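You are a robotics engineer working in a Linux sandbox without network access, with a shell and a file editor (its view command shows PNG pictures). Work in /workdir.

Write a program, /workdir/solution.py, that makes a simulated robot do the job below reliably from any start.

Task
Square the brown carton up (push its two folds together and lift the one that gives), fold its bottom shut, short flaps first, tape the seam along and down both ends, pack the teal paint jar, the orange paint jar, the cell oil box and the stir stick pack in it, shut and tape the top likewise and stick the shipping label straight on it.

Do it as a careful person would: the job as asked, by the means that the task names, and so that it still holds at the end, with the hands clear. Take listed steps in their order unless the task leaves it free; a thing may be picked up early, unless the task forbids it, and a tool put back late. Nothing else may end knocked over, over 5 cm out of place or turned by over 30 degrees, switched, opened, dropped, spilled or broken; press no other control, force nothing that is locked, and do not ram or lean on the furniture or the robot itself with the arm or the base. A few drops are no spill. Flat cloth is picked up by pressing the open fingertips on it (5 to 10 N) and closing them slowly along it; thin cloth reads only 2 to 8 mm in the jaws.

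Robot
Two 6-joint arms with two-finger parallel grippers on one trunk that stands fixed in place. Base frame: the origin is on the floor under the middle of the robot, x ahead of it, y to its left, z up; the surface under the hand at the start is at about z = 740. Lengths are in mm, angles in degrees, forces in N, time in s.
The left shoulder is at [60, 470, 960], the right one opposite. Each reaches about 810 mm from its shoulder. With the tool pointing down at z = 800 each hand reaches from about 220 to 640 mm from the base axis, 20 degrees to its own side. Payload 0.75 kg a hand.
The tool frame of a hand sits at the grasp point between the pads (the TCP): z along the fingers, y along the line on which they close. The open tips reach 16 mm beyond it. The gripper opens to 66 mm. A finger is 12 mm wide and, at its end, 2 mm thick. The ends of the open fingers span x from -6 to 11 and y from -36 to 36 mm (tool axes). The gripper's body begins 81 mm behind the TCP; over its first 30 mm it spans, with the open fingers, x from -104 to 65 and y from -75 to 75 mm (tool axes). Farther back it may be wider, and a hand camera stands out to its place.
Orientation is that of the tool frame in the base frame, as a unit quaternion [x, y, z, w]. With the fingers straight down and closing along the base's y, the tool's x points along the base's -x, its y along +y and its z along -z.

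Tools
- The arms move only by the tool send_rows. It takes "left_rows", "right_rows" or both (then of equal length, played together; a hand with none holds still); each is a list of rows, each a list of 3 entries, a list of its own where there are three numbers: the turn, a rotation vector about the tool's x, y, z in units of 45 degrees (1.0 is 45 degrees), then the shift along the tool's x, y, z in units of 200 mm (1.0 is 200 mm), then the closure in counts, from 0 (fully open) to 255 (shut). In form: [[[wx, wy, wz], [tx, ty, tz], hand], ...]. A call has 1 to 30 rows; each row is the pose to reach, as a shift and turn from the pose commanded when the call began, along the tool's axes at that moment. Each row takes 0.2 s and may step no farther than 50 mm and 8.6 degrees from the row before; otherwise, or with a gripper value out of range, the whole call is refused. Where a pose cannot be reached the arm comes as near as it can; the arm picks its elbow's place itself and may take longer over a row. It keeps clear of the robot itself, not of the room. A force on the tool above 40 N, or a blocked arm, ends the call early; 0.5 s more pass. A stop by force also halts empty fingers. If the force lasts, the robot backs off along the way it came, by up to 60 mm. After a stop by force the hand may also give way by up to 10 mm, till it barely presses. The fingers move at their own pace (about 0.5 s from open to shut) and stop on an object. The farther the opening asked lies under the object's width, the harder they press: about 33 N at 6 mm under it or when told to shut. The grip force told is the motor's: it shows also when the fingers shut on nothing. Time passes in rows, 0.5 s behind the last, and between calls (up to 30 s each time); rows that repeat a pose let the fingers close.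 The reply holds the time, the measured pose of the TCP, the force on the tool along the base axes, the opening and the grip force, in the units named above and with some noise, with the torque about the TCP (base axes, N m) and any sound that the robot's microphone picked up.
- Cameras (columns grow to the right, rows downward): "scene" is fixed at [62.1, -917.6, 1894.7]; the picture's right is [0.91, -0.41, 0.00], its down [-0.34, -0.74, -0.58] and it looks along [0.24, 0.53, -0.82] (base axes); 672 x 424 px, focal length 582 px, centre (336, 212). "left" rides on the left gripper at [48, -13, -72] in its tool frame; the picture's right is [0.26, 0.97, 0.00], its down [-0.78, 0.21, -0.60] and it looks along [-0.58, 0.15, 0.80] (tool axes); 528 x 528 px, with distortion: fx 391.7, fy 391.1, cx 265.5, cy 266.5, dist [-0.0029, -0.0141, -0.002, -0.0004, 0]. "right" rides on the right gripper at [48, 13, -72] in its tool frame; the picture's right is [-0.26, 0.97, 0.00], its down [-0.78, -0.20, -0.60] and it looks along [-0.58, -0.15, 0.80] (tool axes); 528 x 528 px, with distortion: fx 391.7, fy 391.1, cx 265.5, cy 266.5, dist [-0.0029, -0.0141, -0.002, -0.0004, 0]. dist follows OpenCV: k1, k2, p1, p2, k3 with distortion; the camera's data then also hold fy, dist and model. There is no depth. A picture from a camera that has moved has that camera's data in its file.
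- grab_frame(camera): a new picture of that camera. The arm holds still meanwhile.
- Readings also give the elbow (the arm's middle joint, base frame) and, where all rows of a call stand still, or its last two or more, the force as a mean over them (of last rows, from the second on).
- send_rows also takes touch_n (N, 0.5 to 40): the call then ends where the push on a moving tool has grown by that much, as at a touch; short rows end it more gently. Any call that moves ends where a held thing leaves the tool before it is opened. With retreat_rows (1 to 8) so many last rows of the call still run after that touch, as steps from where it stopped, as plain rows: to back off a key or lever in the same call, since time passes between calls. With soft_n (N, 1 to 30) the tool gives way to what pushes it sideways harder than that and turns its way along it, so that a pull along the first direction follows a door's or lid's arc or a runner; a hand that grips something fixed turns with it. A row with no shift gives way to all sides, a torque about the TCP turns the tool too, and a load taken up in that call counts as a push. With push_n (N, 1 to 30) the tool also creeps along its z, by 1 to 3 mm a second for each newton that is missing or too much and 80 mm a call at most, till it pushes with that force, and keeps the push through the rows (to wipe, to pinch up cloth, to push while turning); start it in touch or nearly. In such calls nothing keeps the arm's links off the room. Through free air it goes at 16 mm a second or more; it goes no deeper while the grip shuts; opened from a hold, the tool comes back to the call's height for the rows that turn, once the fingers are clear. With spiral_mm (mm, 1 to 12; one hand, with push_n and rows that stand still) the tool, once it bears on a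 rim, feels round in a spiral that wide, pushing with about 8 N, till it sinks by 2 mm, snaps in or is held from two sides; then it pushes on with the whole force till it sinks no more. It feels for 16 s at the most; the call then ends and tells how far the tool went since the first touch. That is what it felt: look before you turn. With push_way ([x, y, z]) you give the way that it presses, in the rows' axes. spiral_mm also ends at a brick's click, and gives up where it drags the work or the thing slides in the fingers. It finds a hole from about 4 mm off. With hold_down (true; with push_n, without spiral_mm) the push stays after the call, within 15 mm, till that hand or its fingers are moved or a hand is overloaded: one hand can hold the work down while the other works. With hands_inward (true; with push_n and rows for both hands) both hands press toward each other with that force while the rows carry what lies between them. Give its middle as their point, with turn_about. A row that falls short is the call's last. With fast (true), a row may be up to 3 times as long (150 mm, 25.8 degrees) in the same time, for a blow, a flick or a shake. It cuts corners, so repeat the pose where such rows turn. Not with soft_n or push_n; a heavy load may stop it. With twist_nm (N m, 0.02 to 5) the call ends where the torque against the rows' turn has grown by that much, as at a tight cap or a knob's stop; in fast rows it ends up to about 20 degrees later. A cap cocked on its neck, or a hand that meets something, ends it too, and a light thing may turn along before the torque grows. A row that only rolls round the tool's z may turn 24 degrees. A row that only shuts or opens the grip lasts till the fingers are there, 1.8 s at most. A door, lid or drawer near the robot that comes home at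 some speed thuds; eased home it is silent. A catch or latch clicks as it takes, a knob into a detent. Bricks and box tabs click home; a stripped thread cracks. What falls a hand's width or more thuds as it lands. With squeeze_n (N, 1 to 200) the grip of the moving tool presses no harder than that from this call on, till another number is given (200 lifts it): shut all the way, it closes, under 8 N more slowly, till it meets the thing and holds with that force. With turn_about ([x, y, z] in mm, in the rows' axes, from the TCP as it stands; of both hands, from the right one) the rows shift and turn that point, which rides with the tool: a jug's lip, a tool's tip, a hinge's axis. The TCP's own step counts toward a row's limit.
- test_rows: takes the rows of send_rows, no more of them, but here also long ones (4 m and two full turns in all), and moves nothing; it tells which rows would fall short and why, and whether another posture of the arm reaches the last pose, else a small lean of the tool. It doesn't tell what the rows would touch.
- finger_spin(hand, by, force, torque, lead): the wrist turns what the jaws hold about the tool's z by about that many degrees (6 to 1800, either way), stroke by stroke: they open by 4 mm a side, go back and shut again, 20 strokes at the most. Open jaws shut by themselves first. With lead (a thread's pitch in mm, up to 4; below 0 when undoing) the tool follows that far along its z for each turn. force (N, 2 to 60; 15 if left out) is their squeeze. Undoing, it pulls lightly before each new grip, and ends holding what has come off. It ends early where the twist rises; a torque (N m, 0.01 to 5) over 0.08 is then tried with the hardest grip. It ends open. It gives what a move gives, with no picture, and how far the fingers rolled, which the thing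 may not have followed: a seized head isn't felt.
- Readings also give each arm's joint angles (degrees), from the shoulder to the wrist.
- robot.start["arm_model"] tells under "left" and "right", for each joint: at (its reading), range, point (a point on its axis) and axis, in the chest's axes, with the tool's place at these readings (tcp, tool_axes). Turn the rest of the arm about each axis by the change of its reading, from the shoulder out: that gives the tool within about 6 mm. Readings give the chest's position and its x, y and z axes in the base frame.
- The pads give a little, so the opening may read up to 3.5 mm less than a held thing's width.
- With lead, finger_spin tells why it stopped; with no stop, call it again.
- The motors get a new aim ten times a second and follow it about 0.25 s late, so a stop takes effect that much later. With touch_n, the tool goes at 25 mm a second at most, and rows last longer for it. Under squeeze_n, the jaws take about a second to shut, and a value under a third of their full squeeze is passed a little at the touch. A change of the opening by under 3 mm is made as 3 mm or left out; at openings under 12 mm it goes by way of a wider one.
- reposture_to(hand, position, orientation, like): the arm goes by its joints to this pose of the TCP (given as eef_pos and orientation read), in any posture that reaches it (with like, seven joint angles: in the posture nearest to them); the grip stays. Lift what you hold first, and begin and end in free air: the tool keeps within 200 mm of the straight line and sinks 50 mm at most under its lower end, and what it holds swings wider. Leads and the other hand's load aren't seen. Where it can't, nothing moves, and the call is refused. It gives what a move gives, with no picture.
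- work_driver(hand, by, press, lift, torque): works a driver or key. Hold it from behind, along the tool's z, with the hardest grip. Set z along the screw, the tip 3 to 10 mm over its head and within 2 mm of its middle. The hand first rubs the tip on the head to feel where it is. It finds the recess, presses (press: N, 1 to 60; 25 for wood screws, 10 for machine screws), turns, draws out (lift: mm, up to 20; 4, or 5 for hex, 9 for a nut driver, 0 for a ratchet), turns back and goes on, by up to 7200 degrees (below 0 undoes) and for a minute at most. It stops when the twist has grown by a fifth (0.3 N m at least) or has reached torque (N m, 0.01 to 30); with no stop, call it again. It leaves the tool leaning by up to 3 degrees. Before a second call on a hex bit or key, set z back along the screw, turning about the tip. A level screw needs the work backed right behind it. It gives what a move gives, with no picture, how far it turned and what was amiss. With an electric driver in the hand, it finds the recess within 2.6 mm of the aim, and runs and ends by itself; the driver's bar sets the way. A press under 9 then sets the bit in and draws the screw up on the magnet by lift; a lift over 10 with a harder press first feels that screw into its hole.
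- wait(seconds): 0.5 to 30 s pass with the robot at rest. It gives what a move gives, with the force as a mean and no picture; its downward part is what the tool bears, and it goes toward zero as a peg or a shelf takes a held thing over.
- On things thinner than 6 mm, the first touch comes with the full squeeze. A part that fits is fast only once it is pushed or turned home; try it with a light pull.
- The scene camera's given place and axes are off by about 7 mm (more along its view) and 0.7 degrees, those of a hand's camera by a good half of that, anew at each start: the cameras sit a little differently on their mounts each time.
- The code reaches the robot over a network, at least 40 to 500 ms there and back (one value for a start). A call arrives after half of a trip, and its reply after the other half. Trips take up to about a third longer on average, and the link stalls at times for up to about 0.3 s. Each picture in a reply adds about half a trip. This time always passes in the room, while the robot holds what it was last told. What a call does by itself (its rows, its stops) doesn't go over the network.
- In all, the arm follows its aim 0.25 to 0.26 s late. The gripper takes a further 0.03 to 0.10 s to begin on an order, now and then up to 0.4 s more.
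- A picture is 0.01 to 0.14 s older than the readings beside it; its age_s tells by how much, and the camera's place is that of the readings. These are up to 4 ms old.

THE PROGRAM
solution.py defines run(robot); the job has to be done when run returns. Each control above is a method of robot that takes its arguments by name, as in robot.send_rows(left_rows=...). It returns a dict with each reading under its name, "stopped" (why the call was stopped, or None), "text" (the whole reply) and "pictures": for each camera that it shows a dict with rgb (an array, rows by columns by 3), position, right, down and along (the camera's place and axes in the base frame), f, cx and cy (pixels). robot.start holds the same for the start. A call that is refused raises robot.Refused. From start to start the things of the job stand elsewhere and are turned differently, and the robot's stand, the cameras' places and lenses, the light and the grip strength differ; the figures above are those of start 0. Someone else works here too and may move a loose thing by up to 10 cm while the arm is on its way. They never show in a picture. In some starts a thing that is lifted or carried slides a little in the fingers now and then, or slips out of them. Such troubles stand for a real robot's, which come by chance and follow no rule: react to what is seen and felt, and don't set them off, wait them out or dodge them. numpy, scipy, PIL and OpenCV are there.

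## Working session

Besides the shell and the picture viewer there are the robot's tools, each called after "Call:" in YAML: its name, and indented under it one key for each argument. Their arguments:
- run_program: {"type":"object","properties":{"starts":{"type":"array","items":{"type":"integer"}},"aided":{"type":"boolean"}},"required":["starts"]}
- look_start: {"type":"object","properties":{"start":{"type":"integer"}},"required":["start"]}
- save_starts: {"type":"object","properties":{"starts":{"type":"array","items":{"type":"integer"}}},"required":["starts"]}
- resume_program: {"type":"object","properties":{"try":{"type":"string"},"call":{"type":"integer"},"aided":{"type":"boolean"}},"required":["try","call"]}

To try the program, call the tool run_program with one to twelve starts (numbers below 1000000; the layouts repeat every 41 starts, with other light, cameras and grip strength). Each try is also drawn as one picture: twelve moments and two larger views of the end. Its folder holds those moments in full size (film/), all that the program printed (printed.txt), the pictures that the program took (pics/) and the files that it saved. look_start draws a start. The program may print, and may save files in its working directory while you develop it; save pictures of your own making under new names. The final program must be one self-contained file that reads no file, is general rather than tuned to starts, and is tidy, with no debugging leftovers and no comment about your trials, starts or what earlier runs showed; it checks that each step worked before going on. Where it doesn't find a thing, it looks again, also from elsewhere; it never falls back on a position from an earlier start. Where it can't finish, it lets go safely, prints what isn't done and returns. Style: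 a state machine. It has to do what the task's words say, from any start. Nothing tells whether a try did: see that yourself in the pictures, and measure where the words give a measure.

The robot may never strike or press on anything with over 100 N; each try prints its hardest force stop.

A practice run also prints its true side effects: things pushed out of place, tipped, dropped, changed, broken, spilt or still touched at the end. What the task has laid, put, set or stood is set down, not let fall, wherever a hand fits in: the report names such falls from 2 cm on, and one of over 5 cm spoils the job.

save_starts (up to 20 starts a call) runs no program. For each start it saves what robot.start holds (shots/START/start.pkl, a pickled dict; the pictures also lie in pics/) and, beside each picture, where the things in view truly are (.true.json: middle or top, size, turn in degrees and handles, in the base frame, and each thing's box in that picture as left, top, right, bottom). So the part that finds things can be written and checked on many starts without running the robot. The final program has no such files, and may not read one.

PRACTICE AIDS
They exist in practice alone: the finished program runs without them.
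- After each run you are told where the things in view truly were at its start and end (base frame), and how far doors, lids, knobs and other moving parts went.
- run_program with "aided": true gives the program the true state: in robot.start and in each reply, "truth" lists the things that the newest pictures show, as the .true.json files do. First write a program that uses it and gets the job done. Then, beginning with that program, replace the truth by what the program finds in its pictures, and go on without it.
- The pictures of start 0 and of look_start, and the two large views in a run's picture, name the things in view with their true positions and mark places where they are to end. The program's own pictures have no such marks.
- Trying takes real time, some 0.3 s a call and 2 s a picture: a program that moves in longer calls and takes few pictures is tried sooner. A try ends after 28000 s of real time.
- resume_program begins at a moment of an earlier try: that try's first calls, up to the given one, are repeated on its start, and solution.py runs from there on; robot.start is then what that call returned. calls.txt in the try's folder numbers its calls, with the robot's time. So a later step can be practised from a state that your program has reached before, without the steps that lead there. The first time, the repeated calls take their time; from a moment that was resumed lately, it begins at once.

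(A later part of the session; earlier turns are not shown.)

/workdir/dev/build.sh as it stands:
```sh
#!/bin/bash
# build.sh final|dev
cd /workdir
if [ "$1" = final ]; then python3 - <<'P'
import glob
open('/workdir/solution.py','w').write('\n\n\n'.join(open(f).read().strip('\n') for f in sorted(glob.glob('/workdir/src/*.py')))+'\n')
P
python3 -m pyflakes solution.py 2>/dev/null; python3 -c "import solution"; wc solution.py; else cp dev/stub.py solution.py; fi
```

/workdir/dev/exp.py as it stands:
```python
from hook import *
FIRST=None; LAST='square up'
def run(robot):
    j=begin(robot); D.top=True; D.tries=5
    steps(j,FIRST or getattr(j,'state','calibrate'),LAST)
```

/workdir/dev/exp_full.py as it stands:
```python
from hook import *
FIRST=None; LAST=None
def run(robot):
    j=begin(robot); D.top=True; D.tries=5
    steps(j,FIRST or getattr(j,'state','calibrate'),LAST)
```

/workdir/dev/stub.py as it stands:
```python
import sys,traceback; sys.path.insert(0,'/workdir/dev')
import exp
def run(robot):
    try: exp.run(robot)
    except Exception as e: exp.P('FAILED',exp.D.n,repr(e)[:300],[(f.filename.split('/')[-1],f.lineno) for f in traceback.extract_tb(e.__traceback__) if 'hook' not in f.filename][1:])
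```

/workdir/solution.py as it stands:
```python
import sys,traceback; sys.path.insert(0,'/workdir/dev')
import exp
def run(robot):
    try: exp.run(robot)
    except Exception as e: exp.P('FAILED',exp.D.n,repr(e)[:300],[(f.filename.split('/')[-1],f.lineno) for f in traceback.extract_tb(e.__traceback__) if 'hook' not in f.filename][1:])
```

```bash
cd /workdir && cp dev/exp_full.py dev/exp.py && dev/build.sh dev
```

```text
(no output)
```

Call:
run_program:
  starts: [239,240,241,242,243,244,245,251,263,270,273,320]
  aided: true

```text
start 239: the program ran to its end; ended at 2015 s after 1128 calls; force stops 1, the hardest at 44 N; side effects: none; picture: runs/149_start239/film.png
truly, at the start (base frame, mm): brown carton middle [413.0, -319.0, 742.0], turned -101.0 degrees; teal paint jar middle [440.0, -33.0, 769.0], turned -87.0 degrees; brown carton inside top [369.0, -310.0, 818.0], turned -101.0 degrees; orange paint jar middle [444.0, -132.0, 769.0], turned -87.0 degrees; cell oil box middle [339.0, -22.0, 766.0], turned -87.0 degrees; stir stick pack middle [344.0, -125.0, 761.0], turned -87.0 degrees; shipping label middle [558.0, -95.0, 815.0], turned -98.0 degrees; order board middle [387.0, -85.0, 744.0], turned -87.0 degrees; brown carton back wall middle [385.0, -466.0, 751.0], turned to 178.0 degrees (shut 90.0, open 0.0); brown carton back bottom flap middle [297.0, -449.0, 751.0], turned to 0.0 degrees (shut 90.0, open 0.0); brown carton back top flap middle [472.0, -483.0, 751.0], turned to 0.0 degrees (shut 90.0, open 0.0); brown carton right bottom flap middle [295.0, -480.0, 744.0], turned to -0.0 degrees (shut 90.0, open 0.0); brown carton left wall middle [418.0, -289.0, 748.0], turned to 2.0 degrees (shut 90.0, open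 0.0); brown carton front bottom flap middle [326.0, -302.0, 742.0], turned to 0.0 degrees (shut 90.0, open 0.0); brown carton left bottom flap middle [335.0, -273.0, 748.0], turned to 0.0 degrees (shut 90.0, open 0.0); brown carton front top flap middle [500.0, -336.0, 742.0], turned to 0.0 degrees (shut 90.0, open 0.0)
truly, at the end (base frame, mm): brown carton middle [410.0, -281.0, 792.0], turned -40.0 degrees; shipping label middle [385.0, -313.0, 845.0], turned -129.0 degrees; brown carton back top flap middle [337.0, -371.0, 843.0], turned to 90.4 degrees (shut 90.0, open 0.0); brown carton front top flap middle [386.0, -311.0, 843.0], turned to 90.4 degrees (shut 90.0, open 0.0); brown carton left top flap middle [309.0, -296.0, 838.0], turned to 91.8 degrees (shut 90.0, open 0.0); brown carton back wall middle [313.0, -400.0, 792.0], turned to 90.8 degrees (shut 90.0, open 0.0); brown carton left wall middle [280.0, -272.0, 792.0], turned to 89.2 degrees (shut 90.0, open 0.0); red tape gun middle [466.0, -717.0, 777.0], turned -4.0 degrees
truly, parts that move: brown carton back wall turns from 90 (shut) to 0 (open) degrees: 178 at the start, 45 to 178 on the way, 90.8 at the end; brown carton back bottom flap turns from 90 (shut) to 0 (open) degrees: 0 at the start, -17.1 to 90.7 on the way, 90 at the end; brown carton back top flap turns from 90 (shut) to 0 (open) degrees: 0 at the start, -1.2 to 90.4 on the way, 90.4 at the end; brown carton right bottom flap turns from 90 (shut) to 0 (open) degrees: -0 at the start, -0 to 167.9 on the way, 89.7 at the end; brown carton left wall turns from 90 (shut) to 0 (open) degrees: 2 at the start, 2 to 135 on the way, 89.2 at the end; brown carton front bottom flap turns from 90 (shut) to 0 (open) degrees: 0 at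 the start, -2.1 to 90.6 on the way, 90 at the end; brown carton left bottom flap turns from 90 (shut) to 0 (open) degrees: 0 at the start, 0 to 161.3 on the way, 89.7 at the end; brown carton front top flap turns from 90 (shut) to 0 (open) degrees: 0 at the start, -1.8 to 90.5 on the way, 90.4 at the end

start 240: the program ran to its end; ended at 1772 s after 936 calls; force stops 0; side effects: none; picture: runs/149_start240/film.png
truly, at the start (base frame, mm): brown carton middle [374.0, -181.0, 742.0], turned -96.0 degrees; teal paint jar middle [416.0, 227.0, 769.0], turned -100.0 degrees; brown carton inside top [329.0, -176.0, 818.0], turned -96.0 degrees; orange paint jar middle [398.0, 128.0, 769.0], turned -100.0 degrees; cell oil box middle [320.0, 259.0, 766.0], turned -100.0 degrees; stir stick pack middle [302.0, 157.0, 761.0], turned -100.0 degrees; shipping label middle [534.0, 11.0, 815.0], turned -102.0 degrees; brown carton left wall middle [377.0, -151.0, 748.0], turned to 2.0 degrees (shut 90.0, open 0.0); brown carton left top flap middle [461.0, -159.0, 748.0], turned to 0.0 degrees (shut 90.0, open 0.0); brown carton left bottom flap middle [292.0, -142.0, 748.0], turned to 0.0 degrees (shut 90.0, open 0.0); brown carton front top flap middle [462.0, -190.0, 742.0], turned to 0.0 degrees (shut 90.0, open 0.0); brown carton front bottom flap middle [285.0, -172.0, 742.0], turned to 0.0 degrees (shut 90.0, open 0.0); brown carton back wall middle [359.0, -330.0, 751.0], turned to 178.0 degrees (shut 90.0, open 0.0); brown carton back top flap middle [447.0, -339.0, 751.0], turned to 0.0 degrees (shut 90.0, open 0.0); brown carton back bottom flap middle [270.0, -321.0, 751.0], turned to 0.0 degrees (shut 90.0, open 0.0); order board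 middle [353.0, 187.0, 744.0], turned -100.0 degrees
truly, at the end (base frame, mm): brown carton middle [402.0, -96.0, 792.0], turned -37.0 degrees; shipping label middle [377.0, -132.0, 845.0], turned -128.0 degrees; red tape gun middle [454.0, -564.0, 777.0], turned -4.0 degrees; brown carton back top flap middle [338.0, -192.0, 843.0], turned to 90.3 degrees (shut 90.0, open 0.0); tape gun board middle [441.0, -573.0, 744.0], turned -98.0 degrees; brown carton front top flap middle [379.0, -126.0, 843.0], turned to 90.3 degrees (shut 90.0, open 0.0)
truly, parts that move: brown carton left wall turns from 90 (shut) to 0 (open) degrees: 2 at the start, 2 to 135 on the way, 87.4 at the end; brown carton left top flap turns from 90 (shut) to 0 (open) degrees: 0 at the start, 0 to 161.6 on the way, 90.4 at the end; brown carton left bottom flap turns from 90 (shut) to 0 (open) degrees: 0 at the start, 0 to 157 on the way, 89.7 at the end; brown carton front top flap turns from 90 (shut) to 0 (open) degrees: 0 at the start, -1.4 to 90.4 on the way, 90.3 at the end; brown carton front bottom flap turns from 90 (shut) to 0 (open) degrees: 0 at the start, -2.1 to 90.4 on the way, 90 at the end; brown carton back wall turns from 90 (shut) to 0 (open) degrees: 178 at the start, 45 to 178 on the way, 92.6 at the end; brown carton back top flap turns from 90 (shut) to 0 (open) degrees: 0 at the start, -1.6 to 90.4 on the way, 90.3 at the end; brown carton back bottom flap turns from 90 (shut) to 0 (open) degrees: 0 at the start, -17.1 to 90.4 on the way, 90 at the end

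start 241: the program ran to its end; ended at 1578 s after 902 calls; force stops 0; side effects: none; picture: runs/149_start241/film.png
truly, at the start (base frame, mm): brown carton middle [406.0, -86.0, 742.0], turned -55.0 degrees; teal paint jar middle [413.0, 270.0, 769.0], turned -82.0 degrees; brown carton inside top [370.0, -111.0, 818.0], turned -55.0 degrees; orange paint jar middle [428.0, 171.0, 769.0], turned -82.0 degrees; cell oil box middle [312.0, 270.0, 766.0], turned -82.0 degrees; stir stick pack middle [327.0, 168.0, 761.0], turned -82.0 degrees; shipping label middle [580.0, 149.0, 815.0], turned -112.0 degrees; order board middle [366.0, 213.0, 744.0], turned -82.0 degrees; brown carton left bottom flap middle [319.0, -109.0, 748.0], turned to 0.0 degrees (shut 90.0, open 0.0); rumpled yellow t-shirt middle [607.0, 333.0, 776.0], its own corners (two of the hem, then the upper outer ends) [[607.0, 413.0, 742.0], [618.0, 340.0, 742.0], [515.0, 286.0, 741.0], [690.0, 388.0, 741.0]], the middle of its top edge [594.0, 251.0, 745.0], 19% lying open; brown carton front bottom flap middle [333.0, -136.0, 742.0], turned to 0.0 degrees (shut 90.0, open 0.0); brown carton left wall middle [389.0, -61.0, 748.0], turned to 2.0 degrees (shut 90.0, open 0.0); label feeder middle [605.0, 139.0, 777.0], turned -112.0 degrees; brown carton left top flap middle [459.0, -13.0, 748.0], turned to 0.0 degrees (shut 90.0, open 0.0); brown carton back bottom flap middle [418.0, -260.0, 751.0], turned to 0.0 degrees (shut 90.0, open 0.0); brown carton front top flap middle [480.0, -35.0, 742.0], turned to 0.0 degrees (shut 90.0, open 0.0)
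truly, at the end (base frame, mm): brown carton middle [403.0, -106.0, 792.0], turned -38.0 degrees; shipping label middle [378.0, -141.0, 845.0], turned -128.0 degrees; red tape gun middle [435.0, -501.0, 777.0], turned 10.0 degrees; tape gun board middle [430.0, -513.0, 744.0], turned -83.0 degrees; brown carton right top flap middle [411.0, -211.0, 837.0], turned to 92.5 degrees (shut 90.0, open 0.0); brown carton back top flap middle [335.0, -199.0, 843.0], turned to 90.3 degrees (shut 90.0, open 0.0); brown carton back wall middle [312.0, -230.0, 792.0], turned to 91.6 degrees (shut 90.0, open 0.0); brown carton right wall middle [442.0, -233.0, 792.0], turned to 88.4 degrees (shut 90.0, open 0.0); rumpled yellow t-shirt middle [607.0, 333.0, 776.0], its own corners (two of the hem, then the upper outer ends) [[607.0, 413.0, 742.0], [618.0, 340.0, 742.0], [515.0, 286.0, 741.0], [690.0, 388.0, 741.0]], the middle of its top edge [594.0, 251.0, 745.0], 19% lying open; brown carton front top flap middle [380.0, -136.0, 843.0], turned to 90.4 degrees (shut 90.0, open 0.0)
truly, parts that move: brown carton left bottom flap turns from 90 (shut) to 0 (open) degrees: 0 at the start, 0 to 159.2 on the way, 89.7 at the end; brown carton front bottom flap turns from 90 (shut) to 0 (open) degrees: 0 at the start, -2.1 to 90.4 on the way, 90 at the end; brown carton left wall turns from 90 (shut) to 0 (open) degrees: 2 at the start, 2 to 135 on the way, 88.4 at the end; brown carton left top flap turns from 90 (shut) to 0 (open) degrees: 0 at the start, 0 to 158.5 on the way, 91.3 at the end; brown carton back bottom flap turns from 90 (shut) to 0 (open) degrees: 0 at the start, -17.7 to 90.5 on the way, 90 at the end; brown carton front top flap turns from 90 (shut) to 0 (open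) degrees: 0 at the start, -1.5 to 90.5 on the way, 90.4 at the end; brown carton right bottom flap turns from 90 (shut) to 0 (open) degrees: -0 at the start, -0 to 168.2 on the way, 89.7 at the end; brown carton back top flap turns from 90 (shut) to 0 (open) degrees: 0 at the start, -1.2 to 90.4 on the way, 90.3 at the end

start 242: the program ran to its end; ended at 1650 s after 889 calls; force stops 0; side effects: none; picture: runs/149_start242/film.png
truly, at the start (base frame, mm): brown carton middle [400.0, -217.0, 742.0], turned -90.0 degrees; teal paint jar middle [330.0, 114.0, 769.0], turned 98.0 degrees; brown carton inside top [355.0, -217.0, 818.0], turned -90.0 degrees; orange paint jar middle [317.0, 213.0, 769.0], turned 98.0 degrees; cell oil box middle [432.0, 113.0, 766.0], turned 98.0 degrees; stir stick pack middle [417.0, 215.0, 761.0], turned 98.0 degrees; shipping label middle [554.0, 3.0, 815.0], turned -90.0 degrees; brown carton left wall middle [400.0, -187.0, 748.0], turned to 2.0 degrees (shut 90.0, open 0.0); brown carton left bottom flap middle [315.0, -187.0, 748.0], turned to 0.0 degrees (shut 90.0, open 0.0); brown carton front bottom flap middle [311.0, -217.0, 742.0], turned to 0.0 degrees (shut 90.0, open 0.0); brown carton left top flap middle [485.0, -187.0, 748.0], turned to 0.0 degrees (shut 90.0, open 0.0); order board middle [378.0, 171.0, 744.0], turned 98.0 degrees; brown carton front top flap middle [489.0, -217.0, 742.0], turned to 0.0 degrees (shut 90.0, open 0.0); brown carton back wall middle [400.0, -367.0, 751.0], turned to 178.0 degrees (shut 90.0, open 0.0); brown carton back bottom flap middle [311.0, -367.0, 751.0], turned to 0.0 degrees (shut 90.0, open 0.0); brown carton back top flap middle [489.0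, -367.0, 751.0], turned to 0.0 degrees (shut 90.0, open 0.0)
truly, at the end (base frame, mm): brown carton middle [407.0, -102.0, 792.0], turned -38.0 degrees; shipping label middle [382.0, -136.0, 845.0], turned -127.0 degrees; red tape gun middle [445.0, -617.0, 777.0], turned 2.0 degrees; brown carton right top flap middle [415.0, -208.0, 837.0], turned to 92.6 degrees (shut 90.0, open 0.0); brown carton back top flap middle [340.0, -196.0, 843.0], turned to 90.3 degrees (shut 90.0, open 0.0); brown carton back wall middle [316.0, -226.0, 792.0], turned to 92.0 degrees (shut 90.0, open 0.0); brown carton right wall middle [446.0, -230.0, 792.0], turned to 88.0 degrees (shut 90.0, open 0.0); tape gun board middle [440.0, -627.0, 744.0], turned -90.0 degrees; brown carton front top flap middle [383.0, -132.0, 843.0], turned to 90.3 degrees (shut 90.0, open 0.0)
truly, parts that move: brown carton left wall turns from 90 (shut) to 0 (open) degrees: 2 at the start, 2 to 135 on the way, 88 at the end; brown carton left bottom flap turns from 90 (shut) to 0 (open) degrees: 0 at the start, 0 to 159.8 on the way, 89.7 at the end; brown carton front bottom flap turns from 90 (shut) to 0 (open) degrees: 0 at the start, -2.1 to 90.4 on the way, 90 at the end; brown carton left top flap turns from 90 (shut) to 0 (open) degrees: 0 at the start, 0 to 161.3 on the way, 91.1 at the end; brown carton front top flap turns from 90 (shut) to 0 (open) degrees: 0 at the start, -1.6 to 90.4 on the way, 90.3 at the end; brown carton back wall turns from 90 (shut) to 0 (open) degrees: 178 at the start, 45 to 178 on the way, 92 at the end; brown carton back bottom flap turns from 90 (shut) to 0 (open) degrees: 0 at the start, -15.1 to 90.5 on the way, 90 at the end; brown carton back top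 flap turns from 90 (shut) to 0 (open) degrees: 0 at the start, -1.5 to 90.4 on the way, 90.3 at the end

start 243: the program ran to its end; ended at 1937 s after 1049 calls; force stops 0; side effects: none; picture: runs/149_start243/film.png
truly, at the start (base frame, mm): brown carton middle [404.0, -241.0, 742.0], turned -95.0 degrees; teal paint jar middle [477.0, 38.0, 769.0], turned -89.0 degrees; brown carton inside top [360.0, -237.0, 818.0], turned -95.0 degrees; orange paint jar middle [479.0, -62.0, 769.0], turned -89.0 degrees; cell oil box middle [377.0, 51.0, 766.0], turned -89.0 degrees; stir stick pack middle [379.0, -52.0, 761.0], turned -89.0 degrees; shipping label middle [620.0, -70.0, 815.0], turned -55.0 degrees; brown carton back wall middle [392.0, -390.0, 751.0], turned to 178.0 degrees (shut 90.0, open 0.0); brown carton back top flap middle [481.0, -397.0, 751.0], turned to 0.0 degrees (shut 90.0, open 0.0); brown carton back bottom flap middle [304.0, -383.0, 751.0], turned to 0.0 degrees (shut 90.0, open 0.0); brown carton front top flap middle [493.0, -248.0, 742.0], turned to 0.0 degrees (shut 90.0, open 0.0); brown carton left wall middle [407.0, -211.0, 748.0], turned to 2.0 degrees (shut 90.0, open 0.0); brown carton left top flap middle [492.0, -218.0, 748.0], turned to 0.0 degrees (shut 90.0, open 0.0); brown carton front bottom flap middle [316.0, -234.0, 742.0], turned to 0.0 degrees (shut 90.0, open 0.0); brown carton left bottom flap middle [322.0, -204.0, 748.0], turned to 0.0 degrees (shut 90.0, open 0.0); red tape gun middle [489.0, -614.0, 777.0], turned 14.0 degrees
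truly, at the end (base frame, mm): brown carton middle [415.0, -216.0, 792.0], turned -39.0 degrees; shipping label middle [390.0, -253.0, 845.0], turned 49.0 degrees; brown carton back top flap middle [343.0, -306.0, 843.0], turned to 90.4 degrees (shut 90.0, open 0.0); brown carton front top flap middle [391.0, -245.0, 843.0], turned to 90.4 degrees (shut 90.0, open 0.0); brown carton back wall middle [319.0, -335.0, 792.0], turned to 90.3 degrees (shut 90.0, open 0.0); brown carton left top flap middle [314.0, -232.0, 838.0], turned to 92.4 degrees (shut 90.0, open 0.0); red tape gun middle [491.0, -612.0, 777.0], turned 15.0 degrees; brown carton left wall middle [284.0, -208.0, 792.0], turned to 89.7 degrees (shut 90.0, open 0.0); tape gun board middle [493.0, -622.0, 744.0], turned -78.0 degrees
truly, parts that move: brown carton back wall turns from 90 (shut) to 0 (open) degrees: 178 at the start, 45 to 178 on the way, 90.3 at the end; brown carton back top flap turns from 90 (shut) to 0 (open) degrees: 0 at the start, -1.6 to 90.5 on the way, 90.4 at the end; brown carton back bottom flap turns from 90 (shut) to 0 (open) degrees: 0 at the start, -16.9 to 90.6 on the way, 90 at the end; brown carton front top flap turns from 90 (shut) to 0 (open) degrees: 0 at the start, -1.5 to 90.5 on the way, 90.4 at the end; brown carton left wall turns from 90 (shut) to 0 (open) degrees: 2 at the start, 2 to 135 on the way, 89.7 at the end; brown carton left top flap turns from 90 (shut) to 0 (open) degrees: 0 at the start, 0 to 163.1 on the way, 92.4 at the end; brown carton front bottom flap turns from 90 (shut) to 0 (open) degrees: 0 at the start, -2.8 to 90.6 on the way, 90 at the end; brown carton left bottom flap turns from 90 (shut) to 0 (open) degrees: 0 at the start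, 0 to 157.8 on the way, 89.7 at the end

start 244: the program ran to its end; ended at 1768 s after 888 calls; force stops 0; side effects: none; picture: runs/149_start244/film.png
truly, at the start (base frame, mm): brown carton middle [376.0, -233.0, 742.0], turned -74.0 degrees; teal paint jar middle [433.0, 134.0, 769.0], turned -161.0 degrees; brown carton inside top [333.0, -245.0, 818.0], turned -74.0 degrees; orange paint jar middle [339.0, 101.0, 769.0], turned -161.0 degrees; cell oil box middle [414.0, 234.0, 766.0], turned -161.0 degrees; stir stick pack middle [317.0, 200.0, 761.0], turned -161.0 degrees; shipping label middle [584.0, -3.0, 815.0], turned -53.0 degrees; brown carton left wall middle [368.0, -204.0, 748.0], turned to 2.0 degrees (shut 90.0, open 0.0); brown carton left bottom flap middle [286.0, -227.0, 748.0], turned to 0.0 degrees (shut 90.0, open 0.0); brown carton left top flap middle [449.0, -181.0, 748.0], turned to 0.0 degrees (shut 90.0, open 0.0); brown carton front bottom flap middle [290.0, -257.0, 742.0], turned to 0.0 degrees (shut 90.0, open 0.0); brown carton front top flap middle [461.0, -209.0, 742.0], turned to 0.0 degrees (shut 90.0, open 0.0); brown carton back wall middle [416.0, -377.0, 751.0], turned to 178.0 degrees (shut 90.0, open 0.0); order board middle [368.0, 170.0, 744.0], turned -161.0 degrees; brown carton back bottom flap middle [331.0, -401.0, 751.0], turned to 0.0 degrees (shut 90.0, open 0.0); brown carton back top flap middle [502.0, -353.0, 751.0], turned to 0.0 degrees (shut 90.0, open 0.0)
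truly, at the end (base frame, mm): brown carton middle [391.0, -221.0, 792.0], turned -38.0 degrees; shipping label middle [368.0, -258.0, 845.0], turned 51.0 degrees; brown carton back top flap middle [324.0, -316.0, 843.0], turned to 90.4 degrees (shut 90.0, open 0.0); brown carton right top flap middle [399.0, -327.0, 836.0], turned to 94.2 degrees (shut 90.0, open 0.0); brown carton front top flap middle [367.0, -251.0, 843.0], turned to 90.4 degrees (shut 90.0, open 0.0); brown carton back wall middle [301.0, -346.0, 792.0], turned to 92.4 degrees (shut 90.0, open 0.0); brown carton right wall middle [430.0, -350.0, 792.0], turned to 87.6 degrees (shut 90.0, open 0.0); brown carton left top flap middle [293.0, -240.0, 837.0], turned to 92.7 degrees (shut 90.0, open 0.0); red tape gun middle [427.0, -615.0, 777.0], turned 8.0 degrees; tape gun board middle [425.0, -625.0, 744.0], turned -85.0 degrees
truly, parts that move: brown carton left wall turns from 90 (shut) to 0 (open) degrees: 2 at the start, 2 to 135 on the way, 87.6 at the end; brown carton left bottom flap turns from 90 (shut) to 0 (open) degrees: 0 at the start, 0 to 164.3 on the way, 89.7 at the end; brown carton left top flap turns from 90 (shut) to 0 (open) degrees: 0 at the start, 0 to 162.1 on the way, 92.7 at the end; brown carton front bottom flap turns from 90 (shut) to 0 (open) degrees: 0 at the start, -2.1 to 90.4 on the way, 90 at the end; brown carton front top flap turns from 90 (shut) to 0 (open) degrees: 0 at the start, -1.2 to 90.4 on the way, 90.4 at the end; brown carton back wall turns from 90 (shut) to 0 (open) degrees: 178 at the start, 45 to 178 on the way, 92.4 at the end; brown carton back bottom flap turns from 90 (shut) to 0 (open) degrees: 0 at the start, -17.2 to 90.5 on the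 way, 90 at the end; brown carton back top flap turns from 90 (shut) to 0 (open) degrees: 0 at the start, -0.9 to 90.5 on the way, 90.4 at the end

start 245: the program ran to its end; ended at 1583 s after 914 calls; force stops 0; side effects: none; picture: runs/149_start245/film.png
truly, at the start (base frame, mm): brown carton middle [348.0, -165.0, 742.0], turned -70.0 degrees; teal paint jar middle [427.0, 43.0, 769.0], turned 176.0 degrees; brown carton inside top [306.0, -180.0, 818.0], turned -70.0 degrees; orange paint jar middle [327.0, 51.0, 769.0], turned 176.0 degrees; cell oil box middle [449.0, 142.0, 766.0], turned 176.0 degrees; stir stick pack middle [347.0, 150.0, 761.0], turned 176.0 degrees; shipping label middle [562.0, 58.0, 815.0], turned -100.0 degrees; order board middle [381.0, 102.0, 744.0], turned 176.0 degrees; brown carton left wall middle [337.0, -136.0, 748.0], turned to 2.0 degrees (shut 90.0, open 0.0); brown carton left bottom flap middle [257.0, -166.0, 748.0], turned to 0.0 degrees (shut 90.0, open 0.0); brown carton front bottom flap middle [264.0, -195.0, 742.0], turned to 0.0 degrees (shut 90.0, open 0.0); brown carton left top flap middle [417.0, -107.0, 748.0], turned to 0.0 degrees (shut 90.0, open 0.0); brown carton front top flap middle [431.0, -134.0, 742.0], turned to 0.0 degrees (shut 90.0, open 0.0); brown carton back wall middle [399.0, -306.0, 751.0], turned to 178.0 degrees (shut 90.0, open 0.0); brown carton back bottom flap middle [316.0, -336.0, 751.0], turned to 0.0 degrees (shut 90.0, open 0.0); label feeder middle [588.0, 54.0, 777.0], turned -100.0 degrees
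truly, at the end (base frame, mm): brown carton middle [406.0, -104.0, 792.0], turned -37.0 degrees; shipping label middle [382.0, -138.0, 845.0], turned -127.0 degrees; red tape gun middle [461.0, -552.0, 777.0], turned 9.0 degrees; brown carton right top flap middle [414.0, -208.0, 838.0], turned to 91.8 degrees (shut 90.0, open 0.0); brown carton back top flap middle [338.0, -197.0, 843.0], turned to 90.4 degrees (shut 90.0, open 0.0); tape gun board middle [451.0, -560.0, 744.0], turned -85.0 degrees; brown carton back wall middle [315.0, -227.0, 792.0], turned to 91.0 degrees (shut 90.0, open 0.0); brown carton right wall middle [445.0, -231.0, 792.0], turned to 89.0 degrees (shut 90.0, open 0.0); brown carton front top flap middle [383.0, -134.0, 843.0], turned to 90.5 degrees (shut 90.0, open 0.0); rumpled yellow t-shirt middle [607.0, 333.0, 776.0], its own corners (two of the hem, then the upper outer ends) [[607.0, 413.0, 742.0], [618.0, 340.0, 742.0], [515.0, 286.0, 741.0], [690.0, 388.0, 741.0]], the middle of its top edge [594.0, 251.0, 745.0], 19% lying open
truly, parts that move: brown carton left wall turns from 90 (shut) to 0 (open) degrees: 2 at the start, 2 to 135 on the way, 89 at the end; brown carton left bottom flap turns from 90 (shut) to 0 (open) degrees: 0 at the start, 0 to 156.8 on the way, 89.7 at the end; brown carton front bottom flap turns from 90 (shut) to 0 (open) degrees: 0 at the start, -2.5 to 90.5 on the way, 90 at the end; brown carton left top flap turns from 90 (shut) to 0 (open) degrees: 0 at the start, 0 to 161.4 on the way, 92.9 at the end; brown carton front top flap turns from 90 (shut) to 0 (open) degrees: 0 at the start, -1.7 to 90.5 on the way, 90.5 at the end; brown carton back wall turns from 90 (shut) to 0 (open) degrees: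 178 at the start, 45 to 178 on the way, 91 at the end; brown carton back bottom flap turns from 90 (shut) to 0 (open) degrees: 0 at the start, -17 to 90.6 on the way, 90 at the end; brown carton right bottom flap turns from 90 (shut) to 0 (open) degrees: -0 at the start, -0 to 168.1 on the way, 89.7 at the end

start 251: the program ran to its end; ended at 1948 s after 1013 calls; force stops 1, the hardest at 40 N; side effects: none; picture: runs/149_start251/film.png
truly, at the start (base frame, mm): brown carton middle [457.0, -317.0, 742.0], turned -59.0 degrees; teal paint jar middle [445.0, 121.0, 769.0], turned -96.0 degrees; brown carton inside top [419.0, -340.0, 818.0], turned -59.0 degrees; orange paint jar middle [434.0, 21.0, 769.0], turned -96.0 degrees; cell oil box middle [347.0, 146.0, 766.0], turned -96.0 degrees; stir stick pack middle [336.0, 44.0, 761.0], turned -96.0 degrees; shipping label middle [564.0, -69.0, 815.0], turned -80.0 degrees; brown carton left bottom flap middle [369.0, -335.0, 748.0], turned to 0.0 degrees (shut 90.0, open 0.0); brown carton left wall middle [441.0, -291.0, 748.0], turned to 2.0 degrees (shut 90.0, open 0.0); brown carton front bottom flap middle [381.0, -362.0, 742.0], turned to 0.0 degrees (shut 90.0, open 0.0); brown carton left top flap middle [514.0, -247.0, 748.0], turned to 0.0 degrees (shut 90.0, open 0.0); brown carton front top flap middle [533.0, -271.0, 742.0], turned to 0.0 degrees (shut 90.0, open 0.0); order board middle [385.0, 77.0, 744.0], turned -96.0 degrees; brown carton back bottom flap middle [458.0, -491.0, 751.0], turned to 0.0 degrees (shut 90.0, open 0.0); brown carton back wall middle [534.0, -445.0, 751.0], turned to 178.0 degrees (shut 90.0, open 0.0); brown carton back top flap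 middle [610.0, -399.0, 751.0], turned to 0.0 degrees (shut 90.0, open 0.0)
truly, at the end (base frame, mm): brown carton middle [397.0, -221.0, 792.0], turned -38.0 degrees; shipping label middle [371.0, -257.0, 845.0], turned 51.0 degrees; brown carton back top flap middle [326.0, -312.0, 843.0], turned to 90.5 degrees (shut 90.0, open 0.0); brown carton front top flap middle [373.0, -251.0, 843.0], turned to 90.5 degrees (shut 90.0, open 0.0); brown carton left top flap middle [296.0, -239.0, 837.0], turned to 93.4 degrees (shut 90.0, open 0.0); brown carton left wall middle [265.0, -216.0, 792.0], turned to 89.5 degrees (shut 90.0, open 0.0)
truly, parts that move: brown carton left bottom flap turns from 90 (shut) to 0 (open) degrees: 0 at the start, 0 to 159.1 on the way, 89.7 at the end; brown carton left wall turns from 90 (shut) to 0 (open) degrees: 2 at the start, 2 to 135 on the way, 89.5 at the end; brown carton front bottom flap turns from 90 (shut) to 0 (open) degrees: 0 at the start, -2.1 to 90.7 on the way, 90 at the end; brown carton left top flap turns from 90 (shut) to 0 (open) degrees: 0 at the start, 0 to 159.7 on the way, 93.4 at the end; brown carton front top flap turns from 90 (shut) to 0 (open) degrees: 0 at the start, -2 to 90.6 on the way, 90.5 at the end; brown carton back bottom flap turns from 90 (shut) to 0 (open) degrees: 0 at the start, -18.2 to 90.7 on the way, 90 at the end; brown carton back wall turns from 90 (shut) to 0 (open) degrees: 178 at the start, 45 to 178 on the way, 90.4 at the end; brown carton back top flap turns from 90 (shut) to 0 (open) degrees: 0 at the start, -1.3 to 90.6 on the way, 90.5 at the end

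start 263: the program ran to its end; ended at 1833 s after 991 calls; force stops 0; side effects: none; picture: runs/149_start263/film.png
truly, at the start (base frame, mm): teal paint jar middle [429.0, 70.0, 769.0], turned -79.0 degrees; brown carton inside top [405.0, -224.0, 818.0], turned -112.0 degrees; orange paint jar middle [449.0, -28.0, 769.0], turned -79.0 degrees; cell oil box middle [328.0, 65.0, 766.0], turned -79.0 degrees; stir stick pack middle [349.0, -36.0, 761.0], turned -79.0 degrees; shipping label middle [582.0, -40.0, 815.0], turned -69.0 degrees; brown carton back wall middle [389.0, -380.0, 751.0], turned to 178.0 degrees (shut 90.0, open 0.0); brown carton back bottom flap middle [307.0, -346.0, 751.0], turned to 0.0 degrees (shut 90.0, open 0.0); brown carton right wall middle [377.0, -408.0, 744.0], turned to 2.0 degrees (shut 90.0, open 0.0); brown carton back top flap middle [471.0, -414.0, 751.0], turned to 0.0 degrees (shut 90.0, open 0.0); brown carton left wall middle [457.0, -213.0, 748.0], turned to 2.0 degrees (shut 90.0, open 0.0); brown carton front bottom flap middle [364.0, -207.0, 742.0], turned to 0.0 degrees (shut 90.0, open 0.0); brown carton left bottom flap middle [379.0, -181.0, 748.0], turned to 0.0 degrees (shut 90.0, open 0.0); brown carton front top flap middle [528.0, -275.0, 742.0], turned to 0.0 degrees (shut 90.0, open 0.0); brown carton left top flap middle [536.0, -246.0, 748.0], turned to 0.0 degrees (shut 90.0, open 0.0); order board middle [385.0, 10.0, 744.0], turned -79.0 degrees
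truly, at the end (base frame, mm): brown carton middle [404.0, -224.0, 792.0], turned -43.0 degrees; shipping label middle [379.0, -257.0, 845.0], turned 45.0 degrees; brown carton right top flap middle [404.0, -329.0, 837.0], turned to 92.6 degrees (shut 90.0, open 0.0); brown carton back top flap middle [330.0, -312.0, 843.0], turned to 90.4 degrees (shut 90.0, open 0.0); brown carton front top flap middle [379.0, -252.0, 843.0], turned to 90.4 degrees (shut 90.0, open 0.0); brown carton right wall middle [433.0, -354.0, 792.0], turned to 88.2 degrees (shut 90.0, open 0.0); brown carton back wall middle [304.0, -340.0, 792.0], turned to 91.8 degrees (shut 90.0, open 0.0); brown carton left top flap middle [304.0, -235.0, 838.0], turned to 91.6 degrees (shut 90.0, open 0.0); red tape gun middle [467.0, -637.0, 777.0], turned 20.0 degrees; tape gun board middle [452.0, -657.0, 744.0], turned -74.0 degrees
truly, parts that move: brown carton back wall turns from 90 (shut) to 0 (open) degrees: 178 at the start, 45 to 178 on the way, 91.8 at the end; brown carton back bottom flap turns from 90 (shut) to 0 (open) degrees: 0 at the start, -17.2 to 90.5 on the way, 90 at the end; brown carton right wall turns from 90 (shut) to 0 (open) degrees: 2 at the start, 2 to 135 on the way, 88.2 at the end; brown carton back top flap turns from 90 (shut) to 0 (open) degrees: 0 at the start, -1.7 to 90.4 on the way, 90.4 at the end; brown carton left wall turns from 90 (shut) to 0 (open) degrees: 2 at the start, 2 to 135 on the way, 88.2 at the end; brown carton front bottom flap turns from 90 (shut) to 0 (open) degrees: 0 at the start, -2.1 to 90.4 on the way, 90 at the end; brown carton left bottom flap turns from 90 (shut) to 0 (open) degrees: 0 at the start, 0 to 159 on the way, 89.7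 at the end; brown carton front top flap turns from 90 (shut) to 0 (open) degrees: 0 at the start, -1.1 to 90.5 on the way, 90.4 at the end

start 270: the program ran to its end; ended at 1199 s after 655 calls; force stops 0; side effects: order board was pushed out of place; picture: runs/149_start270/film.png
truly, at the start (base frame, mm): brown carton middle [377.0, -308.0, 742.0], turned -54.0 degrees; teal paint jar middle [311.0, 23.0, 769.0], turned 81.0 degrees; brown carton inside top [341.0, -335.0, 818.0], turned -54.0 degrees; orange paint jar middle [327.0, 121.0, 769.0], turned 81.0 degrees; cell oil box middle [407.0, -8.0, 766.0], turned 81.0 degrees; stir stick pack middle [424.0, 94.0, 761.0], turned 81.0 degrees; shipping label middle [552.0, -142.0, 815.0], turned -98.0 degrees; brown carton back bottom flap middle [394.0, -482.0, 751.0], turned to 0.0 degrees (shut 90.0, open 0.0); brown carton front bottom flap middle [305.0, -361.0, 742.0], turned to 0.0 degrees (shut 90.0, open 0.0); brown carton left bottom flap middle [291.0, -334.0, 748.0], turned to 0.0 degrees (shut 90.0, open 0.0); brown carton back wall middle [465.0, -429.0, 751.0], turned to 178.0 degrees (shut 90.0, open 0.0); brown carton left wall middle [359.0, -284.0, 748.0], turned to 2.0 degrees (shut 90.0, open 0.0); brown carton back top flap middle [537.0, -377.0, 751.0], turned to 0.0 degrees (shut 90.0, open 0.0); brown carton front top flap middle [449.0, -256.0, 742.0], turned to 0.0 degrees (shut 90.0, open 0.0); brown carton left top flap middle [428.0, -234.0, 748.0], turned to 0.0 degrees (shut 90.0, open 0.0); order board middle [373.0, 63.0, 744.0], turned 81.0 degrees
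truly, at the end (base frame, mm): brown carton middle [440.0, -211.0, 792.0], turned -85.0 degrees; orange paint jar middle [335.0, -234.0, 769.0], turned -99.0 degrees; cell oil box middle [311.0, -64.0, 758.0], turned 99.0 degrees; stir stick pack middle [428.0, 180.0, 761.0], turned 78.0 degrees; shipping label middle [552.0, -142.0, 815.0], turned -98.0 degrees; brown carton right top flap middle [373.0, -325.0, 877.0], turned to 0.1 degrees (shut 90.0, open 0.0); brown carton back top flap middle [288.0, -226.0, 881.0], turned to 1.2 degrees (shut 90.0, open 0.0); brown carton right wall middle [373.0, -325.0, 792.0], turned to 89.6 degrees (shut 90.0, open 0.0); brown carton front top flap middle [440.0, -211.0, 881.0], turned to 0.2 degrees (shut 90.0, open 0.0); brown carton back wall middle [287.0, -226.0, 792.0], turned to 90.4 degrees (shut 90.0, open 0.0); brown carton left top flap middle [354.0, -112.0, 877.0], turned to 0.3 degrees (shut 90.0, open 0.0); red tape gun middle [451.0, -730.0, 777.0], turned 9.0 degrees
truly, parts that move: brown carton back bottom flap turns from 90 (shut) to 0 (open) degrees: 0 at the start, -16.4 to 90.8 on the way, 90.6 at the end; brown carton front bottom flap turns from 90 (shut) to 0 (open) degrees: 0 at the start, -2.4 to 90.7 on the way, 90.6 at the end; brown carton left bottom flap turns from 90 (shut) to 0 (open) degrees: 0 at the start, 0 to 160.3 on the way, 94.2 at the end; brown carton back wall turns from 90 (shut) to 0 (open) degrees: 178 at the start, 45 to 178 on the way, 90.4 at the end; brown carton left wall turns from 90 (shut) to 0 (open) degrees: 2 at the start, 2 to 135 on the way, 89.6 at the end; brown carton back top flap turns from 90 (shut) to 0 (open) degrees: 0 at the start, -0.6 to 4.8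 on the way, 1.2 at the end; brown carton front top flap turns from 90 (shut) to 0 (open) degrees: 0 at the start, 0 to 4.7 on the way, 0.2 at the end; brown carton left top flap turns from 90 (shut) to 0 (open) degrees: 0 at the start, 0 to 0.4 on the way, 0.3 at the end

start 273: the program ran to its end; ended at 1731 s after 979 calls; force stops 0; side effects: none; picture: runs/149_start273/film.png
truly, at the start (base frame, mm): brown carton middle [359.0, -359.0, 742.0], turned -77.0 degrees; teal paint jar middle [431.0, 28.0, 769.0], turned -88.0 degrees; brown carton inside top [315.0, -368.0, 818.0], turned -77.0 degrees; orange paint jar middle [435.0, -72.0, 769.0], turned -88.0 degrees; cell oil box middle [331.0, 39.0, 766.0], turned -88.0 degrees; stir stick pack middle [335.0, -64.0, 761.0], turned -88.0 degrees; shipping label middle [553.0, -119.0, 815.0], turned -98.0 degrees; brown carton back bottom flap middle [304.0, -524.0, 751.0], turned to 0.0 degrees (shut 90.0, open 0.0); brown carton back wall middle [391.0, -505.0, 751.0], turned to 178.0 degrees (shut 90.0, open 0.0); brown carton front bottom flap middle [272.0, -378.0, 742.0], turned to 0.0 degrees (shut 90.0, open 0.0); brown carton left bottom flap middle [269.0, -348.0, 748.0], turned to 0.0 degrees (shut 90.0, open 0.0); brown carton left wall middle [352.0, -329.0, 748.0], turned to 2.0 degrees (shut 90.0, open 0.0); brown carton back top flap middle [478.0, -486.0, 751.0], turned to 0.0 degrees (shut 90.0, open 0.0); brown carton front top flap middle [445.0, -339.0, 742.0], turned to 0.0 degrees (shut 90.0, open 0.0); brown carton left top flap middle [435.0, -311.0, 748.0], turned to 0.0 degrees (shut 90.0, open 0.0); red tape gun middle [436.0, -743.0, 777.0], turned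 9.0 degrees
truly, at the end (base frame, mm): brown carton middle [410.0, -221.0, 792.0], turned -39.0 degrees; shipping label middle [384.0, -253.0, 845.0], turned -128.0 degrees; brown carton back top flap middle [337.0, -311.0, 843.0], turned to 90.5 degrees (shut 90.0, open 0.0); brown carton front top flap middle [386.0, -251.0, 843.0], turned to 90.5 degrees (shut 90.0, open 0.0); brown carton back wall middle [313.0, -341.0, 792.0], turned to 90.2 degrees (shut 90.0, open 0.0); brown carton right wall middle [444.0, -349.0, 792.0], turned to 89.8 degrees (shut 90.0, open 0.0); brown carton left top flap middle [308.0, -237.0, 837.0], turned to 93.6 degrees (shut 90.0, open 0.0); brown carton left wall middle [279.0, -213.0, 792.0], turned to 89.8 degrees (shut 90.0, open 0.0); red tape gun middle [439.0, -740.0, 777.0], turned 9.0 degrees
truly, parts that move: brown carton back bottom flap turns from 90 (shut) to 0 (open) degrees: 0 at the start, -19 to 90.6 on the way, 90 at the end; brown carton back wall turns from 90 (shut) to 0 (open) degrees: 178 at the start, 45 to 178 on the way, 90.2 at the end; brown carton front bottom flap turns from 90 (shut) to 0 (open) degrees: 0 at the start, -2.2 to 90.5 on the way, 90 at the end; brown carton left bottom flap turns from 90 (shut) to 0 (open) degrees: 0 at the start, 0 to 160.3 on the way, 89.7 at the end; brown carton left wall turns from 90 (shut) to 0 (open) degrees: 2 at the start, 2 to 135 on the way, 89.8 at the end; brown carton back top flap turns from 90 (shut) to 0 (open) degrees: 0 at the start, -1.1 to 90.6 on the way, 90.5 at the end; brown carton front top flap turns from 90 (shut) to 0 (open) degrees: 0 at the start, -1.4 to 90.6 on the way, 90.5 at the end; brown carton left top flap turns from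 90 (shut) to 0 (open) degrees: 0 at the start, 0 to 160 on the way, 93.6 at the end

start 320: the program ran to its end; ended at 1950 s after 1042 calls; force stops 0; side effects: none; picture: runs/149_start320/film.png
truly, at the start (base frame, mm): teal paint jar middle [302.0, 136.0, 769.0], turned 14.0 degrees; brown carton inside top [437.0, -316.0, 818.0], turned 1.0 degrees; orange paint jar middle [399.0, 160.0, 769.0], turned 14.0 degrees; cell oil box middle [312.0, 35.0, 766.0], turned 14.0 degrees; stir stick pack middle [412.0, 60.0, 761.0], turned 14.0 degrees; shipping label middle [578.0, -34.0, 815.0], turned -101.0 degrees; brown carton left bottom flap middle [407.0, -356.0, 748.0], turned to 0.0 degrees (shut 90.0, open 0.0); brown carton front bottom flap middle [437.0, -360.0, 742.0], turned to 0.0 degrees (shut 90.0, open 0.0); order board middle [364.0, 95.0, 744.0], turned 14.0 degrees; brown carton left wall middle [406.0, -271.0, 748.0], turned to 2.0 degrees (shut 90.0, open 0.0); brown carton back bottom flap middle [587.0, -358.0, 751.0], turned to 0.0 degrees (shut 90.0, open 0.0); brown carton back wall middle [586.0, -269.0, 751.0], turned to 178.0 degrees (shut 90.0, open 0.0); brown carton left top flap middle [405.0, -186.0, 748.0], turned to 0.0 degrees (shut 90.0, open 0.0); brown carton front top flap middle [435.0, -182.0, 742.0], turned to 0.0 degrees (shut 90.0, open 0.0); red tape gun middle [449.0, -695.0, 777.0], turned 23.0 degrees; brown carton back top flap middle [585.0, -181.0, 751.0], turned to 0.0 degrees (shut 90.0, open 0.0)
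truly, at the end (base frame, mm): brown carton middle [402.0, -103.0, 792.0], turned -34.0 degrees; shipping label middle [378.0, -139.0, 845.0], turned -123.0 degrees; brown carton back top flap middle [340.0, -200.0, 843.0], turned to 90.5 degrees (shut 90.0, open 0.0); brown carton right top flap middle [417.0, -207.0, 836.0], turned to 94.2 degrees (shut 90.0, open 0.0); brown carton back wall middle [319.0, -232.0, 792.0], turned to 91.3 degrees (shut 90.0, open 0.0); red tape gun middle [575.0, -452.0, 769.0], turned 62.0 degrees; brown carton front top flap middle [381.0, -135.0, 843.0], turned to 90.4 degrees (shut 90.0, open 0.0)
truly, parts that move: brown carton left bottom flap turns from 90 (shut) to 0 (open) degrees: 0 at the start, 0 to 161 on the way, 89.7 at the end; brown carton front bottom flap turns from 90 (shut) to 0 (open) degrees: 0 at the start, -2.1 to 90.5 on the way, 90 at the end; brown carton left wall turns from 90 (shut) to 0 (open) degrees: 2 at the start, 2 to 135 on the way, 88.7 at the end; brown carton back bottom flap turns from 90 (shut) to 0 (open) degrees: 0 at the start, -17.8 to 90.6 on the way, 90 at the end; brown carton back wall turns from 90 (shut) to 0 (open) degrees: 178 at the start, 45 to 178 on the way, 91.3 at the end; brown carton left top flap turns from 90 (shut) to 0 (open) degrees: 0 at the start, 0 to 157.7 on the way, 92.9 at the end; brown carton front top flap turns from 90 (shut) to 0 (open) degrees: 0 at the start, -1.7 to 90.6 on the way, 90.4 at the end; brown carton back top flap turns from 90 (shut) to 0 (open) degrees: 0 at the start, -0.6 to 90.5 on the way, 90.5 at the end
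```

```bash
cd /workdir && grep -E 'TROUBLE|FAILED|SHORT|thud|STOPPED' runs/149_*/log.txt | sed 's/runs.149_start//; s/.log.txt//' | cut -c1-190
```

```text
239:    STOPPED 187 stopped in row 6 (right hand): the force on the tool passed its limit at 44 N (the readings are from
239:! TROUBLE 189 bring carton: stopped in row 6 (right hand): the force on the tool passed its limit at 44 N (the readings are from after the stop); the commanded pose is now the measured o
239:! TROUBLE 623 pack orange jar: the orange paint jar seems to have moved ['76:223', '76:186', '76:113', '65:114']
240:! TROUBLE 320 tape bottom: the gun sits badly in the hand ['74:166', '74:124', '74:66', '00:25']
243:! TROUBLE 541 pack orange jar: the orange paint jar seems to have moved ['76:223', '76:186', '76:113', '65:114']
251:    heard 788 rip, thud
251:    STOPPED 789 stopped in row 2 (right hand): the force on the tool passed its limit at 40 N (the readings are from
251:! TROUBLE 791 tape top: stopped in row 2 (right hand): the force on the tool passed its limit at 40 N (the readings are from after the stop); the commanded pose is now the measured one [
251:    STOPPED 822 stopped in row 8 (right hand): the held thing left the tool; the commanded pose is now the measured 
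251:! TROUBLE 824 tape top: stopped in row 8 (right hand): the held thing left the tool; the commanded pose is now the measured one ['74:165', '74:47', '20:121', '20:117']
270:! TROUBLE 605 pack cell oil: the cell oil box seems to have moved ['76:223', '76:186', '76:113', '65:114']
270:! TROUBLE 619 pack cell oil: the cell oil box is not to be seen ['76:218', '76:101', '65:102', '65:96']
270:! TROUBLE 630 pack cell oil: the cell oil box is not to be seen ['76:218', '76:101', '65:102', '65:96']
270:! TROUBLE 641 pack cell oil: the cell oil box is not to be seen ['76:218', '76:101', '65:102', '65:96']
270:! TROUBLE 652 pack cell oil: the cell oil box is not to be seen ['76:218', '76:101', '65:102', '65:96']
320:    heard 840 thud
320:    STOPPED 840 stopped in row 17 (right hand): the held thing left the tool; the commanded pose is now the measured
320:! TROUBLE 842 tape top: stopped in row 17 (right hand): the held thing left the tool; the commanded pose is now the measured one ['74:167', '65:53', '65:32', '20:182']
```

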